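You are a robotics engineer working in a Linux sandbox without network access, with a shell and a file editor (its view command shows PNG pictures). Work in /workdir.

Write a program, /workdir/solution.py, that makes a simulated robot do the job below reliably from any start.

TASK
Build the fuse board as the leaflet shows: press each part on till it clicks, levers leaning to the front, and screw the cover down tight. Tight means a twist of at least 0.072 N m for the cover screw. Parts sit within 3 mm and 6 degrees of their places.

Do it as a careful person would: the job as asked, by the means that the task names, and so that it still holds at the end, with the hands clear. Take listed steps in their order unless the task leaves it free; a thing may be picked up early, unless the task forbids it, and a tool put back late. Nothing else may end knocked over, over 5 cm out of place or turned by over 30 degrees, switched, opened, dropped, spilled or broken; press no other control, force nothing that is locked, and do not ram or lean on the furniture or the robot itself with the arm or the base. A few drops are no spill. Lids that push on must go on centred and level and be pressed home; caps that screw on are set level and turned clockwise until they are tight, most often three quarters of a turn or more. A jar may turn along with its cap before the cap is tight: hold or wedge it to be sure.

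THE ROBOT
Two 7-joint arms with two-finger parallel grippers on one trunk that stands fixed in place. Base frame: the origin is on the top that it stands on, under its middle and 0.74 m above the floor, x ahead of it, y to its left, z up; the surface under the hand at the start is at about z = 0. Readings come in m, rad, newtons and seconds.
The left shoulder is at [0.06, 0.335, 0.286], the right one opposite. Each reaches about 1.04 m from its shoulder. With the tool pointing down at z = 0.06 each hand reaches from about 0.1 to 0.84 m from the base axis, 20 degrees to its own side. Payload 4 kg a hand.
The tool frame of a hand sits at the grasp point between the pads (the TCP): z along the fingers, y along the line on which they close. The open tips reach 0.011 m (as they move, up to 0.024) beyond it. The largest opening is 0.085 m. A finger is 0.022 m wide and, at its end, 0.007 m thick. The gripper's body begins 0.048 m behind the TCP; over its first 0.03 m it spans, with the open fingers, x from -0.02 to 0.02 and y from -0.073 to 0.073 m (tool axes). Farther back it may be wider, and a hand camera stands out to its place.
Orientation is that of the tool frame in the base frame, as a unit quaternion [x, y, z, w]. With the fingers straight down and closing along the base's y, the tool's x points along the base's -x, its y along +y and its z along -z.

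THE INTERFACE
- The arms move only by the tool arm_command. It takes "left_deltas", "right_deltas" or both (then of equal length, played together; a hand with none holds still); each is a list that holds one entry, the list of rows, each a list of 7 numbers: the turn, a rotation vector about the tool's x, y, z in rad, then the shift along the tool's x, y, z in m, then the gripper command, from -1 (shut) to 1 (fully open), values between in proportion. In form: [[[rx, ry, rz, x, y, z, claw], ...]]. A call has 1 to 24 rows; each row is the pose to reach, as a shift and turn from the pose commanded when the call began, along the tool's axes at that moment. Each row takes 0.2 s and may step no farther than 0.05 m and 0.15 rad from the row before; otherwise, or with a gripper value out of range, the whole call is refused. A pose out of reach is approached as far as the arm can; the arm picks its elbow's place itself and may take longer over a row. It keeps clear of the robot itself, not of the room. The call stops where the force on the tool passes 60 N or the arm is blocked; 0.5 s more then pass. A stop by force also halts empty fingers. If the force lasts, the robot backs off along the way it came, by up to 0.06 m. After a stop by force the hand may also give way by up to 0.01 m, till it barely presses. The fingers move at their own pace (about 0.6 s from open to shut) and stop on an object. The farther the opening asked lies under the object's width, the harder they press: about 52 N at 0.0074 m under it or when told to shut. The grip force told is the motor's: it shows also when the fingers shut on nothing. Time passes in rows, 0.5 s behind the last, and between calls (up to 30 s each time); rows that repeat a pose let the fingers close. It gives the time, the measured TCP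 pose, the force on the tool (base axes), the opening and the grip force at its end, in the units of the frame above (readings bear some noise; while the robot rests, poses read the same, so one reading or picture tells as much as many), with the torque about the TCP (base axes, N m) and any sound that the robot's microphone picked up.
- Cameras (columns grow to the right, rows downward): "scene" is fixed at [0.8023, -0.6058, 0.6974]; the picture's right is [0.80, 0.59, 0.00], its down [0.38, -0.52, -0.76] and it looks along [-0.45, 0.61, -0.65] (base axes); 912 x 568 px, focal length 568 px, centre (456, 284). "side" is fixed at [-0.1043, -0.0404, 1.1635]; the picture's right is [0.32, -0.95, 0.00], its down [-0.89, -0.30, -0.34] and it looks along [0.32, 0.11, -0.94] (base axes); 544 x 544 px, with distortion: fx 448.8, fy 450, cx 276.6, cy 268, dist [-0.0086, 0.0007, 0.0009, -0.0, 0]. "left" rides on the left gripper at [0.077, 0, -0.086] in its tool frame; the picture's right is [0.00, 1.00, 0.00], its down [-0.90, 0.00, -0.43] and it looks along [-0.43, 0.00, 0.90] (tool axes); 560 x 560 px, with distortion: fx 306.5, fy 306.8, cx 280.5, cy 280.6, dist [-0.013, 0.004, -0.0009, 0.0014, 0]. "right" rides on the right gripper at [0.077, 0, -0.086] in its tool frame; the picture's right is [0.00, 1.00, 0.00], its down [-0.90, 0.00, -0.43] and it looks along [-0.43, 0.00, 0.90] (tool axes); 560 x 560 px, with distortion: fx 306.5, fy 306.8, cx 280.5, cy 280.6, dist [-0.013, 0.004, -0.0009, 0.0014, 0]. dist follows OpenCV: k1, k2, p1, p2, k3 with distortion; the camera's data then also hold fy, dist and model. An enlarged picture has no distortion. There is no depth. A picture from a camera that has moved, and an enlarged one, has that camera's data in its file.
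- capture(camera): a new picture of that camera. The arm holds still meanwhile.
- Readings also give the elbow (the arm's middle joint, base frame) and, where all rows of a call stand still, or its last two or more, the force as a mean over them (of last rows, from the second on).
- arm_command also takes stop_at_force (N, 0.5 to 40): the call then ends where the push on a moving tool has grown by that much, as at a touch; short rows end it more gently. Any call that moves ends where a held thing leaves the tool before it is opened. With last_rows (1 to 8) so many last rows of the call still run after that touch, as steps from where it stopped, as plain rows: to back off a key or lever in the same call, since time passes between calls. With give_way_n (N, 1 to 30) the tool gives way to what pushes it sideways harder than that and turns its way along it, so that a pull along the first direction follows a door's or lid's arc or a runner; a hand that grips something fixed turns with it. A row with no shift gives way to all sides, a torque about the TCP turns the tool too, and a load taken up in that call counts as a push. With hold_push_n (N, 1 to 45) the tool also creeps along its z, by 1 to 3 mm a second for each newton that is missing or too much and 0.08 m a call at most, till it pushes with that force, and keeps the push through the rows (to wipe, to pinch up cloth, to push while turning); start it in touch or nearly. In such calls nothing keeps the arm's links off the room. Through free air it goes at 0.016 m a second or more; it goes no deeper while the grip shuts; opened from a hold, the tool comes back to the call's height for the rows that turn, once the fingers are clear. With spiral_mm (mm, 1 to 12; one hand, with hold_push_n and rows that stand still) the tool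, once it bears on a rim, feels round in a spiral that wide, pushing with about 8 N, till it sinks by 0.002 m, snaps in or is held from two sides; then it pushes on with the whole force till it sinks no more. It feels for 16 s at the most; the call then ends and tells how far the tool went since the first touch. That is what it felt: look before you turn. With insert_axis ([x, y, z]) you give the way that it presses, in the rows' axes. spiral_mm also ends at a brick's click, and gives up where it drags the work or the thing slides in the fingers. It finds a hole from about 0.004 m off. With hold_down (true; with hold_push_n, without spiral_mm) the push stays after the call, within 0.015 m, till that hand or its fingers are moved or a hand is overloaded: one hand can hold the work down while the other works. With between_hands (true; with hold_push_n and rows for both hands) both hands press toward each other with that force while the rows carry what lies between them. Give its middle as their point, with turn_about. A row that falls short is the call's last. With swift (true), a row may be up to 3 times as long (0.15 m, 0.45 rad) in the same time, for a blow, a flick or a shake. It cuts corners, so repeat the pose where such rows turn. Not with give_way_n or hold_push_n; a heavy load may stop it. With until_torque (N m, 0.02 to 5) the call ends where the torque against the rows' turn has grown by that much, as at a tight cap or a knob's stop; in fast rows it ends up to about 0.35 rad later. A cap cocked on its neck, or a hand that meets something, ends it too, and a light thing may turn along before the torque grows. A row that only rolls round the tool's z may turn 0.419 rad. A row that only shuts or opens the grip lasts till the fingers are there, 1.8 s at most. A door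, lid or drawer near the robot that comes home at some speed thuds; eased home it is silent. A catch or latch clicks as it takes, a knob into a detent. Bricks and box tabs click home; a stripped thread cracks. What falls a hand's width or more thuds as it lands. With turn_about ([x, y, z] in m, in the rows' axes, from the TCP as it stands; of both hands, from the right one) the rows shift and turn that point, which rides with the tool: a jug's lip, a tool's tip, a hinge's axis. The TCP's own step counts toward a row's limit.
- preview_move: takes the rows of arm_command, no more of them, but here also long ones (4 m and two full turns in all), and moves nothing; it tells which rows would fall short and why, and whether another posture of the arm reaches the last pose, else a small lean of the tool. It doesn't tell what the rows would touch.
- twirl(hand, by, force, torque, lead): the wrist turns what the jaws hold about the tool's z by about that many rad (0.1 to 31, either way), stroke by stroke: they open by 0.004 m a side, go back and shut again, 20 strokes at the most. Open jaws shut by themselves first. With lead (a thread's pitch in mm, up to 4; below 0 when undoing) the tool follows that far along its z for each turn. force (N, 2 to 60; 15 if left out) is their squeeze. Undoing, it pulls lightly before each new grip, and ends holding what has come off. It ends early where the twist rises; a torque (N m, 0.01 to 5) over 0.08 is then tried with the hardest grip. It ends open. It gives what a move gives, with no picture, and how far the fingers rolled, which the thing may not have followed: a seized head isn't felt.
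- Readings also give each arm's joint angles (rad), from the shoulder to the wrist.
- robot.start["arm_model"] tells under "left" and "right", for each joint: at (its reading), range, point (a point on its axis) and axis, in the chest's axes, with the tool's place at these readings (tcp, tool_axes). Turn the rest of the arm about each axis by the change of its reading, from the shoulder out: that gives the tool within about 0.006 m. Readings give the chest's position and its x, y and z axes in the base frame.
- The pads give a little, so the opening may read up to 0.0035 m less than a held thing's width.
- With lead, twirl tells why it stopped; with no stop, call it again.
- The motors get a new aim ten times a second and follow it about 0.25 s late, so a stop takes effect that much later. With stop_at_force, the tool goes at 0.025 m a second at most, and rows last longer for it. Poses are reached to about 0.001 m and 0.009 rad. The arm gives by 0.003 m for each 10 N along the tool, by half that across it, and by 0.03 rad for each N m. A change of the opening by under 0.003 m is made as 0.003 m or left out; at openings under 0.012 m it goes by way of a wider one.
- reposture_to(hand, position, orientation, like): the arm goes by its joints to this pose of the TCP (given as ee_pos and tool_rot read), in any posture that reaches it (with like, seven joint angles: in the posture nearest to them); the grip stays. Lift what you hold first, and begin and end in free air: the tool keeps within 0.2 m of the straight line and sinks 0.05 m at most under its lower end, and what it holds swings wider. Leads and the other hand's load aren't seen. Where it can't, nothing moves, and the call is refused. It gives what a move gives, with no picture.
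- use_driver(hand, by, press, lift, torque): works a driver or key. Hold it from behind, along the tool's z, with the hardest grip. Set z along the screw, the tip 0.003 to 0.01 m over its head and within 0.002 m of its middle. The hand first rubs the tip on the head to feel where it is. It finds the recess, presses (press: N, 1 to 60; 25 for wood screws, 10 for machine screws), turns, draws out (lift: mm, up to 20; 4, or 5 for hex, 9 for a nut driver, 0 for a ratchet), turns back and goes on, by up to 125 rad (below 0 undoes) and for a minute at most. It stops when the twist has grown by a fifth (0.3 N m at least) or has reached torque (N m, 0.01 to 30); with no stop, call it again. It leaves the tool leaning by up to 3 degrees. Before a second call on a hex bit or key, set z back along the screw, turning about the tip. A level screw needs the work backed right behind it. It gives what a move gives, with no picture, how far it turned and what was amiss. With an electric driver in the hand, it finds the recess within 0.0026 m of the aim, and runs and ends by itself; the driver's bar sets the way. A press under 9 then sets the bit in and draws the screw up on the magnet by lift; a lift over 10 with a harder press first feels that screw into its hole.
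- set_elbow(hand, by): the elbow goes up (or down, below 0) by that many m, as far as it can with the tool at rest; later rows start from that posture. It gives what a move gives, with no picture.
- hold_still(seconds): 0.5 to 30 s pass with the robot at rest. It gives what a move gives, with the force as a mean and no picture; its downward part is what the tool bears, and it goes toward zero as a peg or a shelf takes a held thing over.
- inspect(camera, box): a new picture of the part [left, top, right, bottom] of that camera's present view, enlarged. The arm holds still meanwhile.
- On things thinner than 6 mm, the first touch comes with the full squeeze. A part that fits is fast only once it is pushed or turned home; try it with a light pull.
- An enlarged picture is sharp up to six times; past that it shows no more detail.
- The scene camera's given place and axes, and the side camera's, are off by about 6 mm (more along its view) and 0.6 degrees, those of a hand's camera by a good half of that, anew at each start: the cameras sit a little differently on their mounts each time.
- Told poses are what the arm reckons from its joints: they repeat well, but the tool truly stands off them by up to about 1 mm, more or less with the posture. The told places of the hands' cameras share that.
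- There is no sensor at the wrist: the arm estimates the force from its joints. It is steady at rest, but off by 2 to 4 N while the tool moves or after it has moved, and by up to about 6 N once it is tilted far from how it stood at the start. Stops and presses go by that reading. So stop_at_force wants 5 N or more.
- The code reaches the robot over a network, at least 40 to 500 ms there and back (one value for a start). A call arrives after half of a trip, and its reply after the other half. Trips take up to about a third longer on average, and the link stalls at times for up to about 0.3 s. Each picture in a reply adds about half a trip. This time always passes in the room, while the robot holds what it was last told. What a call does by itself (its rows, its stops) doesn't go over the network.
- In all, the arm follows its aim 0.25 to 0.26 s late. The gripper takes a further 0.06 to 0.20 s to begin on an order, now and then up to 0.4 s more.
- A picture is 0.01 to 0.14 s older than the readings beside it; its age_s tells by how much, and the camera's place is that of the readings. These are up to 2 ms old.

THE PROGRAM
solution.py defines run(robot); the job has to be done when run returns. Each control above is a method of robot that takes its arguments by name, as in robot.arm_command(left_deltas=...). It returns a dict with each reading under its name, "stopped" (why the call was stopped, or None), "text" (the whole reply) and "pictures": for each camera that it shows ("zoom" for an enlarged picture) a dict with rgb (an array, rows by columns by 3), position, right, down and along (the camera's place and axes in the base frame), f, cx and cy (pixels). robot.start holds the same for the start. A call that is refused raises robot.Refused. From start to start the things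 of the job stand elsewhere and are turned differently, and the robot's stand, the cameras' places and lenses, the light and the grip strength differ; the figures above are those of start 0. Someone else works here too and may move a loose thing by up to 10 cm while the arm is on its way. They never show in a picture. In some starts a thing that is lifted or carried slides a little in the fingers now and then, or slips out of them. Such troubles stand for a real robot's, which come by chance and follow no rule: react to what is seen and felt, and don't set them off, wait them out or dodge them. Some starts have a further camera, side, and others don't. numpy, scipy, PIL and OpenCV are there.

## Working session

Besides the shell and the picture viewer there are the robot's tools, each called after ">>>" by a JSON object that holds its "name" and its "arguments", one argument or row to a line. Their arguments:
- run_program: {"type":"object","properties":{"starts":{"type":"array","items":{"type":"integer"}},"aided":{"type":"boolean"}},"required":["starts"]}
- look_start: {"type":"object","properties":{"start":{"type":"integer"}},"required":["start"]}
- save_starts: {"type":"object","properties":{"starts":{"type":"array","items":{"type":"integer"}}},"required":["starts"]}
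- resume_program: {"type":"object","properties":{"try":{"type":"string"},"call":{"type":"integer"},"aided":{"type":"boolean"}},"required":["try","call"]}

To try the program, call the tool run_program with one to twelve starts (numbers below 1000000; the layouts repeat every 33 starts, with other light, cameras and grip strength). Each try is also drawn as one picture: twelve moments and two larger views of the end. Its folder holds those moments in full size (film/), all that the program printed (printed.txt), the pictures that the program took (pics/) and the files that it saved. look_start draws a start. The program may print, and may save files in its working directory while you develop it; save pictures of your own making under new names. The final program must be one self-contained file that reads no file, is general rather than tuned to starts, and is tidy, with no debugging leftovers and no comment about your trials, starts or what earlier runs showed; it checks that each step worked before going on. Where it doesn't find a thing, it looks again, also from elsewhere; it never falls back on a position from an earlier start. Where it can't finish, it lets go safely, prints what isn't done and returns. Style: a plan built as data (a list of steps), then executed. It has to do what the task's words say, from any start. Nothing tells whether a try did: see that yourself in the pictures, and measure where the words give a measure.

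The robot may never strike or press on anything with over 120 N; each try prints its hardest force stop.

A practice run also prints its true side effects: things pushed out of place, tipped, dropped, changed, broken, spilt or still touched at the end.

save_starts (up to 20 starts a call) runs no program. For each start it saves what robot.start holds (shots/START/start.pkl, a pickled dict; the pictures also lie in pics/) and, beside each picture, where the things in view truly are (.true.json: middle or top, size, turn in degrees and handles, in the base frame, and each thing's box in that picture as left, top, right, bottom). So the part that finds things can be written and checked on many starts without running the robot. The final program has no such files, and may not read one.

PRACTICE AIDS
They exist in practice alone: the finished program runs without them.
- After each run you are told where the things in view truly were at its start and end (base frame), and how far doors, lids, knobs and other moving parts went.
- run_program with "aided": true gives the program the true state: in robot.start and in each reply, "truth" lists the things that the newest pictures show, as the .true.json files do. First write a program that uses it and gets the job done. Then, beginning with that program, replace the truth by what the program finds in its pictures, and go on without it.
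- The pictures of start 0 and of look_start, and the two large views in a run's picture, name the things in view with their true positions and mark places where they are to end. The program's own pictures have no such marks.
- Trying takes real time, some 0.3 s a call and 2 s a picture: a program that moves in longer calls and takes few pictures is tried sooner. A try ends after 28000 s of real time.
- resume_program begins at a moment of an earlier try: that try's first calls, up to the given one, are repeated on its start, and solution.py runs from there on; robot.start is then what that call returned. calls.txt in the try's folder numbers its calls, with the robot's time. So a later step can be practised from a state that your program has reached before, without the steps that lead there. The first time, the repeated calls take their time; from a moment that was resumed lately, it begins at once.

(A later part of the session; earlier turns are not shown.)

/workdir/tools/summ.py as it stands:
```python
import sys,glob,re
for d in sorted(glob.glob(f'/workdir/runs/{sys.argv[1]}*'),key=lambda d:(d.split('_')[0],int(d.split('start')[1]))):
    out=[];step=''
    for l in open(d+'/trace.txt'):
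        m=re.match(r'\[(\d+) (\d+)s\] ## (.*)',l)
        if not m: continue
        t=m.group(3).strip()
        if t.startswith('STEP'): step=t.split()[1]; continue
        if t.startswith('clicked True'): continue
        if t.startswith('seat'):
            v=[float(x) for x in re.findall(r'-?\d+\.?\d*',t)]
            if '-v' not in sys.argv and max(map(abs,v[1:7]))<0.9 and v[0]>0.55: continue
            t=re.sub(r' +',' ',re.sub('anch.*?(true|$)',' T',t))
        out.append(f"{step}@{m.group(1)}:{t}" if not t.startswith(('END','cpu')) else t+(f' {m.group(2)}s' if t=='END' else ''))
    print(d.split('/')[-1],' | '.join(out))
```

>>> {"name": "run_program", "arguments": {
  "starts": [22,3,5,7,8,9,11,12],
  "aided": true
}}

```text
start 22: the program ran to its end; ended at 2127 s after 1302 calls; force stops 0; side effects: none; picture: runs/046_start22/film.png
truly, at the start (base frame, m): fuse board cover middle [0.931, -0.098, 0.025], turned 172.0 degrees; blank module middle [0.329, 0.063, 0.036], turned -162.0 degrees; green breaker middle [0.417, 0.179, 0.041], turned 146.0 degrees; yellow breaker middle [0.142, 0.147, 0.041], turned -154.0 degrees; grey breaker middle [0.204, 0.169, 0.041], turned -174.0 degrees; blue breaker middle [0.385, 0.063, 0.041], turned 167.0 degrees; purple breaker middle [0.248, -0.007, 0.041], turned 176.0 degrees; earth leakage trip middle [0.423, -0.173, 0.018], turned -83.0 degrees; surge module middle [0.147, -0.043, 0.037], turned -153.0 degrees; main isolator middle [0.218, -0.186, 0.018], turned 118.0 degrees; busbar middle [0.882, 0.206, 0.01], turned 51.0 degrees; green terminal bar middle [0.309, -0.161, 0.008], turned -95.0 degrees; blue terminal bar middle [0.358, -0.046, 0.008], turned 79.0 degrees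; cover screw middle [0.842, 0.074, 0.016], turned -180.0 degrees; cover screw middle [0.798, 0.074, 0.016], turned -180.0 degrees; leaflet middle [0.586, -0.348, 0.133], turned 178.0 degrees
truly, at the end (base frame, m): fuse board cover middle [0.586, -0.016, 0.065], turned -180.0 degrees; blank module middle [0.675, -0.005, 0.045], turned 180.0 degrees; green breaker middle [0.657, -0.005, 0.05], turned -180.0 degrees; yellow breaker middle [0.639, -0.005, 0.05], turned -180.0 degrees; grey breaker middle [0.621, -0.005, 0.05], turned -180.0 degrees; blue breaker middle [0.603, -0.005, 0.05], turned 180.0 degrees; purple breaker middle [0.585, -0.005, 0.05], turned 180.0 degrees; earth leakage trip middle [0.558, -0.005, 0.05], turned 180.0 degrees; surge module middle [0.53, -0.006, 0.046], turned 180.0 degrees; main isolator middle [0.504, -0.005, 0.05], turned 180.0 degrees; busbar middle [0.612, 0.037, 0.061], turned -180.0 degrees; green terminal bar middle [0.643, -0.082, 0.043], turned 180.0 degrees; blue terminal bar middle [0.527, -0.081, 0.043], turned -180.0 degrees; cover screw middle [0.462, -0.016, 0.069], turned -20.0 degrees; cover screw middle [0.708, -0.015, 0.069], turned 118.0 degrees

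start 3: the program ran to its end; ended at 1987 s after 1162 calls; force stops 0; side effects: none; picture: runs/046_start3/film.png
truly, at the start (base frame, m): fuse board cover middle [0.395, 0.533, 0.025], turned -98.0 degrees; blank module middle [0.304, 0.006, 0.036], turned -102.0 degrees; green breaker middle [0.224, -0.078, 0.041], turned -102.0 degrees; yellow breaker middle [0.243, -0.276, 0.041], turned -64.0 degrees; grey breaker middle [0.138, -0.168, 0.041], turned -63.0 degrees; blue breaker middle [0.156, 0.034, 0.041], turned -82.0 degrees; purple breaker middle [0.252, -0.166, 0.041], turned -69.0 degrees; earth leakage trip middle [0.5, -0.293, 0.018], turned -133.0 degrees; surge module middle [0.363, -0.221, 0.037], turned -85.0 degrees; main isolator middle [0.476, -0.136, 0.018], turned 134.0 degrees; busbar middle [0.158, 0.389, 0.01], turned -84.0 degrees; green terminal bar middle [0.417, -0.01, 0.008], turned -62.0 degrees; blue terminal bar middle [0.114, 0.178, 0.008], turned -103.0 degrees; leaflet middle [0.649, 0.211, 0.133], turned -88.0 degrees; green screwdriver middle [0.502, 0.194, 0.015], turned -92.0 degrees
truly, at the end (base frame, m): fuse board cover middle [0.315, 0.186, 0.065], turned -90.0 degrees; blank module middle [0.306, 0.275, 0.045], turned -90.0 degrees; green breaker middle [0.306, 0.257, 0.05], turned -90.0 degrees; yellow breaker middle [0.306, 0.239, 0.05], turned -90.0 degrees; grey breaker middle [0.306, 0.221, 0.05], turned -90.0 degrees; blue breaker middle [0.306, 0.203, 0.05], turned -90.0 degrees; purple breaker middle [0.306, 0.185, 0.05], turned -90.0 degrees; earth leakage trip middle [0.305, 0.158, 0.05], turned -90.0 degrees; surge module middle [0.306, 0.131, 0.046], turned -90.0 degrees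; main isolator middle [0.305, 0.104, 0.05], turned -90.0 degrees; busbar middle [0.263, 0.212, 0.061], turned -90.0 degrees; green terminal bar middle [0.381, 0.243, 0.043], turned 90.0 degrees; blue terminal bar middle [0.381, 0.127, 0.043], turned 90.0 degrees; cover screw middle [0.316, 0.062, 0.069], turned 161.0 degrees

start 5: the program ran to its end; ended at 2116 s after 1229 calls; force stops 0; side effects: none; picture: runs/046_start5/film.png
truly, at the start (base frame, m): fuse board cover middle [0.385, 0.451, 0.025], turned -95.0 degrees; blank module middle [0.33, -0.196, 0.036], turned -87.0 degrees; green breaker middle [0.225, -0.174, 0.041], turned -56.0 degrees; yellow breaker middle [0.286, -0.351, 0.041], turned -64.0 degrees; grey breaker middle [0.277, -0.283, 0.041], turned -74.0 degrees; blue breaker middle [0.331, -0.132, 0.041], turned -121.0 degrees; purple breaker middle [0.227, -0.229, 0.041], turned -88.0 degrees; earth leakage trip middle [0.582, -0.257, 0.018], turned 129.0 degrees; surge module middle [0.391, -0.265, 0.037], turned -77.0 degrees; main isolator middle [0.11, -0.174, 0.018], turned -97.0 degrees; busbar middle [0.17, 0.4, 0.01], turned 177.0 degrees; green terminal bar middle [0.438, -0.131, 0.008], turned -86.0 degrees; blue terminal bar middle [0.499, -0.104, 0.008], turned 85.0 degrees; leaflet middle [0.645, 0.131, 0.133], turned -94.0 degrees; green screwdriver middle [0.491, 0.176, 0.015], turned -84.0 degrees; leaflet middle [0.916, 0.085, 0.133], turned 90.0 degrees
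truly, at the end (base frame, m): fuse board cover middle [0.316, 0.085, 0.065], turned -90.0 degrees; blank module middle [0.306, 0.175, 0.045], turned -90.0 degrees; green breaker middle [0.306, 0.157, 0.05], turned -90.0 degrees; yellow breaker middle [0.306, 0.139, 0.05], turned -90.0 degrees; grey breaker middle [0.306, 0.121, 0.05], turned -90.0 degrees; blue breaker middle [0.306, 0.103, 0.05], turned -90.0 degrees; purple breaker middle [0.306, 0.085, 0.05], turned -90.0 degrees; earth leakage trip middle [0.305, 0.058, 0.05], turned -90.0 degrees; surge module middle [0.306, 0.031, 0.046], turned -90.0 degrees; main isolator middle [0.305, 0.003, 0.05], turned -90.0 degrees; busbar middle [0.263, 0.112, 0.061], turned -90.0 degrees; green terminal bar middle [0.381, 0.143, 0.043], turned -90.0 degrees; blue terminal bar middle [0.381, 0.027, 0.043], turned -90.0 degrees; cover screw middle [0.316, -0.038, 0.069], turned 158.0 degrees

start 7: the program ran to its end; ended at 2014 s after 1178 calls; force stops 0; side effects: none; picture: runs/046_start7/film.png
truly, at the start (base frame, m): fuse board cover middle [0.405, 0.391, 0.025], turned -87.0 degrees; blank module middle [0.311, -0.21, 0.036], turned -95.0 degrees; green breaker middle [0.212, -0.167, 0.041], turned -96.0 degrees; yellow breaker middle [0.218, -0.368, 0.041], turned -112.0 degrees; grey breaker middle [0.333, -0.336, 0.041], turned -82.0 degrees; blue breaker middle [0.359, -0.123, 0.041], turned -60.0 degrees; purple breaker middle [0.25, -0.272, 0.041], turned -88.0 degrees; earth leakage trip middle [0.088, -0.168, 0.018], turned -7.0 degrees; surge module middle [0.464, -0.32, 0.037], turned -104.0 degrees; main isolator middle [0.466, -0.212, 0.018], turned 153.0 degrees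; busbar middle [0.136, 0.513, 0.01], turned 64.0 degrees; green terminal bar middle [0.358, -0.273, 0.008], turned 9.0 degrees; blue terminal bar middle [0.479, -0.112, 0.008], turned -178.0 degrees; cover screw middle [0.225, 0.342, 0.016], turned -90.0 degrees; cover screw middle [0.225, 0.298, 0.016], turned -90.0 degrees; leaflet middle [0.631, 0.147, 0.133], turned -89.0 degrees
truly, at the end (base frame, m): fuse board cover middle [0.315, 0.086, 0.065], turned -90.0 degrees; blank module middle [0.306, 0.175, 0.045], turned -90.0 degrees; green breaker middle [0.306, 0.157, 0.05], turned -90.0 degrees; yellow breaker middle [0.306, 0.139, 0.05], turned -90.0 degrees; grey breaker middle [0.305, 0.121, 0.05], turned -90.0 degrees; blue breaker middle [0.306, 0.103, 0.05], turned -90.0 degrees; purple breaker middle [0.305, 0.085, 0.05], turned -90.0 degrees; earth leakage trip middle [0.305, 0.058, 0.05], turned -90.0 degrees; surge module middle [0.306, 0.031, 0.046], turned -90.0 degrees; main isolator middle [0.305, 0.005, 0.05], turned -90.0 degrees; busbar middle [0.263, 0.112, 0.061], turned -90.0 degrees; green terminal bar middle [0.381, 0.143, 0.043], turned 90.0 degrees; blue terminal bar middle [0.381, 0.027, 0.043], turned 90.0 degrees; cover screw middle [0.315, 0.208, 0.069], turned 89.0 degrees; cover screw middle [0.316, -0.038, 0.069], turned 176.0 degrees

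start 8: the program ran to its end; ended at 1139 s after 565 calls; force stops 0; side effects: none; picture: runs/046_start8/film.png
truly, at the start (base frame, m): fuse board cover middle [0.395, 0.4, 0.025], turned -89.0 degrees; blank module middle [0.391, -0.177, 0.036], turned -89.0 degrees; green breaker middle [0.365, -0.098, 0.041], turned -87.0 degrees; yellow breaker middle [0.233, -0.327, 0.041], turned -88.0 degrees; grey breaker middle [0.232, -0.177, 0.041], turned -111.0 degrees; blue breaker middle [0.117, -0.038, 0.041], turned -101.0 degrees; purple breaker middle [0.237, -0.233, 0.041], turned -94.0 degrees; earth leakage trip middle [0.368, -0.278, 0.041], turned -83.0 degrees; surge module middle [0.367, -0.33, 0.037], turned -98.0 degrees; main isolator middle [0.12, -0.174, 0.018], turned 53.0 degrees; busbar middle [0.215, 0.459, 0.01], turned 9.0 degrees; green terminal bar middle [0.49, -0.314, 0.008], turned 157.0 degrees; blue terminal bar middle [0.474, -0.227, 0.008], turned -9.0 degrees; cover screw middle [0.225, 0.342, 0.016], turned -90.0 degrees; cover screw middle [0.225, 0.298, 0.016], turned -90.0 degrees; leaflet middle [0.625, 0.086, 0.133], turned -91.0 degrees
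truly, at the end (base frame, m): fuse board cover middle [0.395, 0.4, 0.025], turned -89.0 degrees; blank module middle [0.391, -0.177, 0.036], turned -89.0 degrees; green breaker middle [0.571, -0.19, 0.041], turned 120.0 degrees; yellow breaker middle [0.233, -0.327, 0.041], turned -88.0 degrees; grey breaker middle [0.232, -0.177, 0.041], turned -111.0 degrees; blue breaker middle [0.306, 0.103, 0.05], turned -90.0 degrees; purple breaker middle [0.305, 0.085, 0.05], turned -90.0 degrees; earth leakage trip middle [0.305, 0.058, 0.05], turned -90.0 degrees; surge module middle [0.306, 0.031, 0.046], turned -90.0 degrees; main isolator middle [0.306, 0.005, 0.05], turned -90.0 degrees; busbar middle [0.215, 0.459, 0.01], turned 9.0 degrees; green terminal bar middle [0.381, 0.143, 0.043], turned 90.0 degrees; blue terminal bar middle [0.381, 0.027, 0.043], turned 90.0 degrees; cover screw middle [0.225, 0.342, 0.016], turned -90.0 degrees; cover screw middle [0.225, 0.298, 0.016], turned -90.0 degrees
STUCK it went wrong too often

start 9: the program ran to its end; ended at 1269 s after 904 calls; force stops 21, the hardest at 73 N; side effects: none; picture: runs/046_start9/film.png
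truly, at the start (base frame, m): fuse board cover middle [0.376, 0.389, 0.025], turned -97.0 degrees; blank module middle [0.286, -0.17, 0.036], turned -98.0 degrees; green breaker middle [0.144, -0.145, 0.041], turned -122.0 degrees; yellow breaker middle [0.277, -0.391, 0.041], turned -124.0 degrees; grey breaker middle [0.154, -0.284, 0.041], turned -107.0 degrees; blue breaker middle [0.152, -0.014, 0.041], turned -123.0 degrees; purple breaker middle [0.14, -0.229, 0.041], turned -99.0 degrees; earth leakage trip middle [0.592, -0.304, 0.018], turned -65.0 degrees; surge module middle [0.35, -0.245, 0.037], turned -67.0 degrees; main isolator middle [0.464, -0.246, 0.018], turned 63.0 degrees; busbar middle [0.109, 0.149, 0.01], turned -91.0 degrees; green terminal bar middle [0.396, -0.139, 0.008], turned 17.0 degrees; blue terminal bar middle [0.39, -0.43, 0.008], turned -130.0 degrees; cover screw middle [0.226, 0.342, 0.016], turned -90.0 degrees; cover screw middle [0.226, 0.298, 0.016], turned -90.0 degrees; leaflet middle [0.637, 0.087, 0.133], turned -91.0 degrees
truly, at the end (base frame, m): fuse board cover middle [0.376, 0.389, 0.025], turned -97.0 degrees; blank module middle [0.286, -0.17, 0.036], turned -98.0 degrees; green breaker middle [0.36, -0.12, 0.041], turned -120.0 degrees; yellow breaker middle [0.277, -0.391, 0.041], turned -124.0 degrees; grey breaker middle [0.154, -0.284, 0.041], turned -107.0 degrees; blue breaker middle [0.152, -0.014, 0.041], turned -123.0 degrees; purple breaker middle [0.14, -0.229, 0.041], turned -99.0 degrees; earth leakage trip middle [0.305, 0.057, 0.05], turned -90.0 degrees; surge module middle [0.305, 0.031, 0.046], turned -90.0 degrees; main isolator middle [0.305, 0.004, 0.05], turned -90.0 degrees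; busbar middle [0.109, 0.149, 0.01], turned -91.0 degrees; green terminal bar middle [0.381, 0.143, 0.043], turned 90.0 degrees; blue terminal bar middle [0.381, 0.027, 0.043], turned -90.0 degrees; cover screw middle [0.226, 0.342, 0.016], turned -90.0 degrees; cover screw middle [0.226, 0.298, 0.016], turned -90.0 degrees
STUCK it went wrong too often

start 11: the program ran to its end; ended at 639 s after 322 calls; force stops 0; side effects: none; picture: runs/046_start11/film.png
truly, at the start (base frame, m): fuse board cover middle [0.385, 0.494, 0.025], turned -79.0 degrees; blank module middle [0.379, -0.094, 0.036], turned -90.0 degrees; green breaker middle [0.217, 0.018, 0.041], turned -92.0 degrees; yellow breaker middle [0.135, -0.24, 0.041], turned -82.0 degrees; grey breaker middle [0.339, -0.195, 0.041], turned -68.0 degrees; blue breaker middle [0.366, -0.005, 0.041], turned -99.0 degrees; purple breaker middle [0.164, -0.067, 0.041], turned -62.0 degrees; earth leakage trip middle [0.091, 0.119, 0.018], turned 65.0 degrees; surge module middle [0.394, -0.271, 0.037], turned -110.0 degrees; main isolator middle [0.559, -0.226, 0.018], turned -44.0 degrees; busbar middle [0.138, 0.503, 0.01], turned -115.0 degrees; green terminal bar middle [0.54, -0.142, 0.008], turned 3.0 degrees; blue terminal bar middle [0.5, -0.064, 0.008], turned 24.0 degrees; cover screw middle [0.225, 0.442, 0.016], turned -90.0 degrees; cover screw middle [0.225, 0.398, 0.016], turned -90.0 degrees; green screwdriver middle [0.478, 0.15, 0.015], turned -97.0 degrees
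truly, at the end (base frame, m): fuse board cover middle [0.385, 0.494, 0.025], turned -79.0 degrees; blank module middle [0.298, -0.086, 0.036], turned -77.0 degrees; green breaker middle [0.217, 0.018, 0.041], turned -92.0 degrees; yellow breaker middle [0.135, -0.24, 0.041], turned -82.0 degrees; grey breaker middle [0.339, -0.195, 0.041], turned -68.0 degrees; blue breaker middle [0.366, -0.005, 0.041], turned -99.0 degrees; purple breaker middle [0.164, -0.067, 0.041], turned -62.0 degrees; earth leakage trip middle [0.091, 0.119, 0.018], turned 65.0 degrees; surge module middle [0.394, -0.271, 0.037], turned -110.0 degrees; main isolator middle [0.54, -0.264, 0.018], turned 175.0 degrees; busbar middle [0.138, 0.503, 0.01], turned -115.0 degrees; green terminal bar middle [0.568, -0.153, 0.008], turned 121.0 degrees; blue terminal bar middle [0.5, -0.064, 0.008], turned 24.0 degrees; cover screw middle [0.225, 0.442, 0.016], turned -90.0 degrees; cover screw middle [0.225, 0.398, 0.016], turned -90.0 degrees
STUCK it went wrong too often

start 12: the program ran to its end; ended at 1676 s after 741 calls; force stops 0; side effects: none; picture: runs/046_start12/film.png
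truly, at the start (base frame, m): fuse board cover middle [0.387, 0.553, 0.025], turned -86.0 degrees; blank module middle [0.349, -0.09, 0.036], turned -85.0 degrees; green breaker middle [0.206, 0.023, 0.041], turned -94.0 degrees; yellow breaker middle [0.325, -0.224, 0.041], turned -93.0 degrees; grey breaker middle [0.159, -0.21, 0.041], turned -69.0 degrees; blue breaker middle [0.278, -0.044, 0.041], turned -79.0 degrees; purple breaker middle [0.298, -0.165, 0.041], turned -86.0 degrees; earth leakage trip middle [0.075, 0.118, 0.018], turned -155.0 degrees; surge module middle [0.47, -0.171, 0.037], turned -54.0 degrees; main isolator middle [0.113, -0.081, 0.018], turned -86.0 degrees; busbar middle [0.148, 0.578, 0.01], turned 1.0 degrees; green terminal bar middle [0.449, -0.277, 0.008], turned -168.0 degrees; blue terminal bar middle [0.497, -0.042, 0.008], turned 125.0 degrees; cover screw middle [0.226, 0.442, 0.016], turned -90.0 degrees; cover screw middle [0.226, 0.398, 0.016], turned -90.0 degrees; green screwdriver middle [0.468, 0.157, 0.015], turned -93.0 degrees
truly, at the end (base frame, m): fuse board cover middle [0.387, 0.553, 0.025], turned -86.0 degrees; blank module middle [0.349, -0.09, 0.036], turned -85.0 degrees; green breaker middle [0.206, 0.023, 0.041], turned -94.0 degrees; yellow breaker middle [0.325, -0.224, 0.041], turned -93.0 degrees; grey breaker middle [0.159, -0.21, 0.041], turned -69.0 degrees; blue breaker middle [0.306, 0.203, 0.05], turned -90.0 degrees; purple breaker middle [0.306, 0.184, 0.05], turned -90.0 degrees; earth leakage trip middle [0.306, 0.158, 0.05], turned -90.0 degrees; surge module middle [0.306, 0.131, 0.046], turned -90.0 degrees; main isolator middle [0.305, 0.104, 0.05], turned -90.0 degrees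; busbar middle [0.148, 0.578, 0.01], turned 1.0 degrees; green terminal bar middle [0.381, 0.243, 0.043], turned -90.0 degrees; blue terminal bar middle [0.381, 0.127, 0.043], turned -90.0 degrees; cover screw middle [0.226, 0.442, 0.016], turned -90.0 degrees; cover screw middle [0.226, 0.398, 0.016], turned -90.0 degrees
STUCK it went wrong too often
```

```bash
cd /workdir; python tools/summ.py 046 | sed -e 's/; the commanded pose is now the measured one//g' -e 's/stopped in row [0-9]* ([a-z]* hand): //g' | cut -c1-1000; grep -l "hardest press\|leant on" runs/046_*/trace.txt
```

```text
046_start3 2@128:the blue bar is not as it was | 3@195:the isolator is not as it was | 11@561:the blank is not as it was | 11@569:the blank is not as it was | 11@576:the blank is not as it was | 11@581:the blank is not as it was | 14@727:the left screw is not as it was | 16@969:wound 75 max 0.40 | 17@1134:wound 76 max 0.47 | END 1987s | cpu 214 wall 2156 mem 336
046_start5 3@149:the isolator is not as it was | 3@155:the isolator is not as it was | 4@258:the surge module has slid in the fingers | 4@275:the surge module has slid in the fingers | 9@529:the yellow breaker has slid in the fingers | 9@546:the yellow breaker can't be made out in the hand | 9@557:the hand met something over the yellow breaker | 9@563:the yellow breaker is not as it was | 13@805:seat 0.79 [-0.7 1.2 -0.2] [0.3 0.1 0.1] T [-1.2 0.4 0. ] | 16@1037:wound 76 max 0.59 | 17@1199:wound 76 max 0.39 | END 2116s | cpu 301 wall 2376 mem 342
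046_start7 12@665:the busbar can't be made out in the hand | 16@970:wound 76 max 0.64 | 17@1151:wound 74 max 0.47 | END 2014s | cpu 269 wall 2247 mem 366
046_start8 1@74:the green bar is not as it was | 1@78:the green bar is not as it was | 3@226:the isolator wasn't lifted: the held thing left the tool | 7@381:the blue breaker is not as it was | 7@393:the blue breaker is not as it was | 8@462:the grey breaker is not as it was | 8@473:the grey breaker is not as it was | 8@479:the grey breaker is not as it was | 8@487:the grey breaker is not as it was | 8@494:the grey breaker is not as it was | 8@505:the grey breaker is not as it was | 8@510:the grey breaker is not as it was | 8@520:the grey breaker is not as it was | 8@528:the grey breaker is not as it was | 8@563:the grey breaker is not as it was | 8@563:STUCK it went wrong too often | cpu 117 wall 1109 mem 336
046_start9 6@395:the purple breaker didn't click | 6@445:the purple breaker didn't click | 6@491:the purple breaker didn't click | 6@538:the purple breaker didn't click | 6@598:the purple breaker didn't click | 6@650:the purple breaker didn't click | 6@702:the purple breaker didn't click | 6@770:the purple breaker didn't click | 6@832:the purple breaker didn't click | 6@892:the purple breaker didn't click | 6@892:STUCK it went wrong too often | cpu 161 wall 1553 mem 331
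046_start11 1@137:the hand met something over the isolator | 1@155:something is under the isolator | 1@181:the green bar can't be made out in the hand | 1@199:the green bar can't be made out in the hand | 1@222:the green bar can't be made out in the hand | 1@249:the green bar can't be made out in the hand | 1@267:the green bar can't be made out in the hand | 1@285:the green bar can't be made out in the hand | 1@303:the green bar can't be made out in the hand | 1@320:the green bar can't be made out in the hand | 1@320:STUCK it went wrong too often | cpu 105 wall 650 mem 336
046_start12 3@212:the hand met something over the isolator | 8@477:the grey breaker is not as it was | 8@493:the grey breaker is not as it was | 8@502:the grey breaker is not as it was | 8@525:no way to take the grey breaker is found | 8@581:no way to take the grey breaker is found | 8@612:the grey breaker is not as it was | 8@658:the grey breaker is not as it was | 8@685:the grey breaker is not as it was | 8@710:no way to take the grey breaker is found | 8@738:the grey breaker is not as it was | 8@738:STUCK it went wrong too often | cpu 155 wall 1495 mem 337
046_start22 5@306:the earth leakage trip is not as it was | 13@723:seat 0.82 [-1.1 1.3 -0.5] [0. 0.2 0.4] T [-0.9 0.3 0. ] | 16@948:wound 74 max 0.45 | 17@1027:the screwdriver has slid off the right screw | 17@1061:the screwdriver has slid off the right screw | 17@1102:the screwdriver has slid off the right screw | 17@1145:the screwdriver has slid off the right screw | 17@1189:the screwdriver has slid off the right screw | 17@1273:wound 33 max 0.49 | END 2127s | cpu 267 wall 2387 mem 365
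```

```bash
cd /workdir && wc -l src/*.py && ls runs | tail -12 && cat tmp/cfg.txt
```

```text
   208 src/a_geometry.py
   118 src/b_chain.py
   108 src/c_shapes.py
    43 src/c_shapes_robot.py
   154 src/d_vision.py
   155 src/d_vision_search.py
   113 src/e_things.py
   154 src/f_arm.py
   338 src/g_planner.py
    90 src/h_pilot.py
   234 src/i_scout.py
   215 src/j_hands.py
   271 src/k_fitter.py
    58 src/z_plan.py
  2259 total
043_start4
043_start6
044_start4
045_start4
046_start11
046_start12
046_start22
046_start3
046_start5
046_start7
046_start8
046_start9
dict()
```

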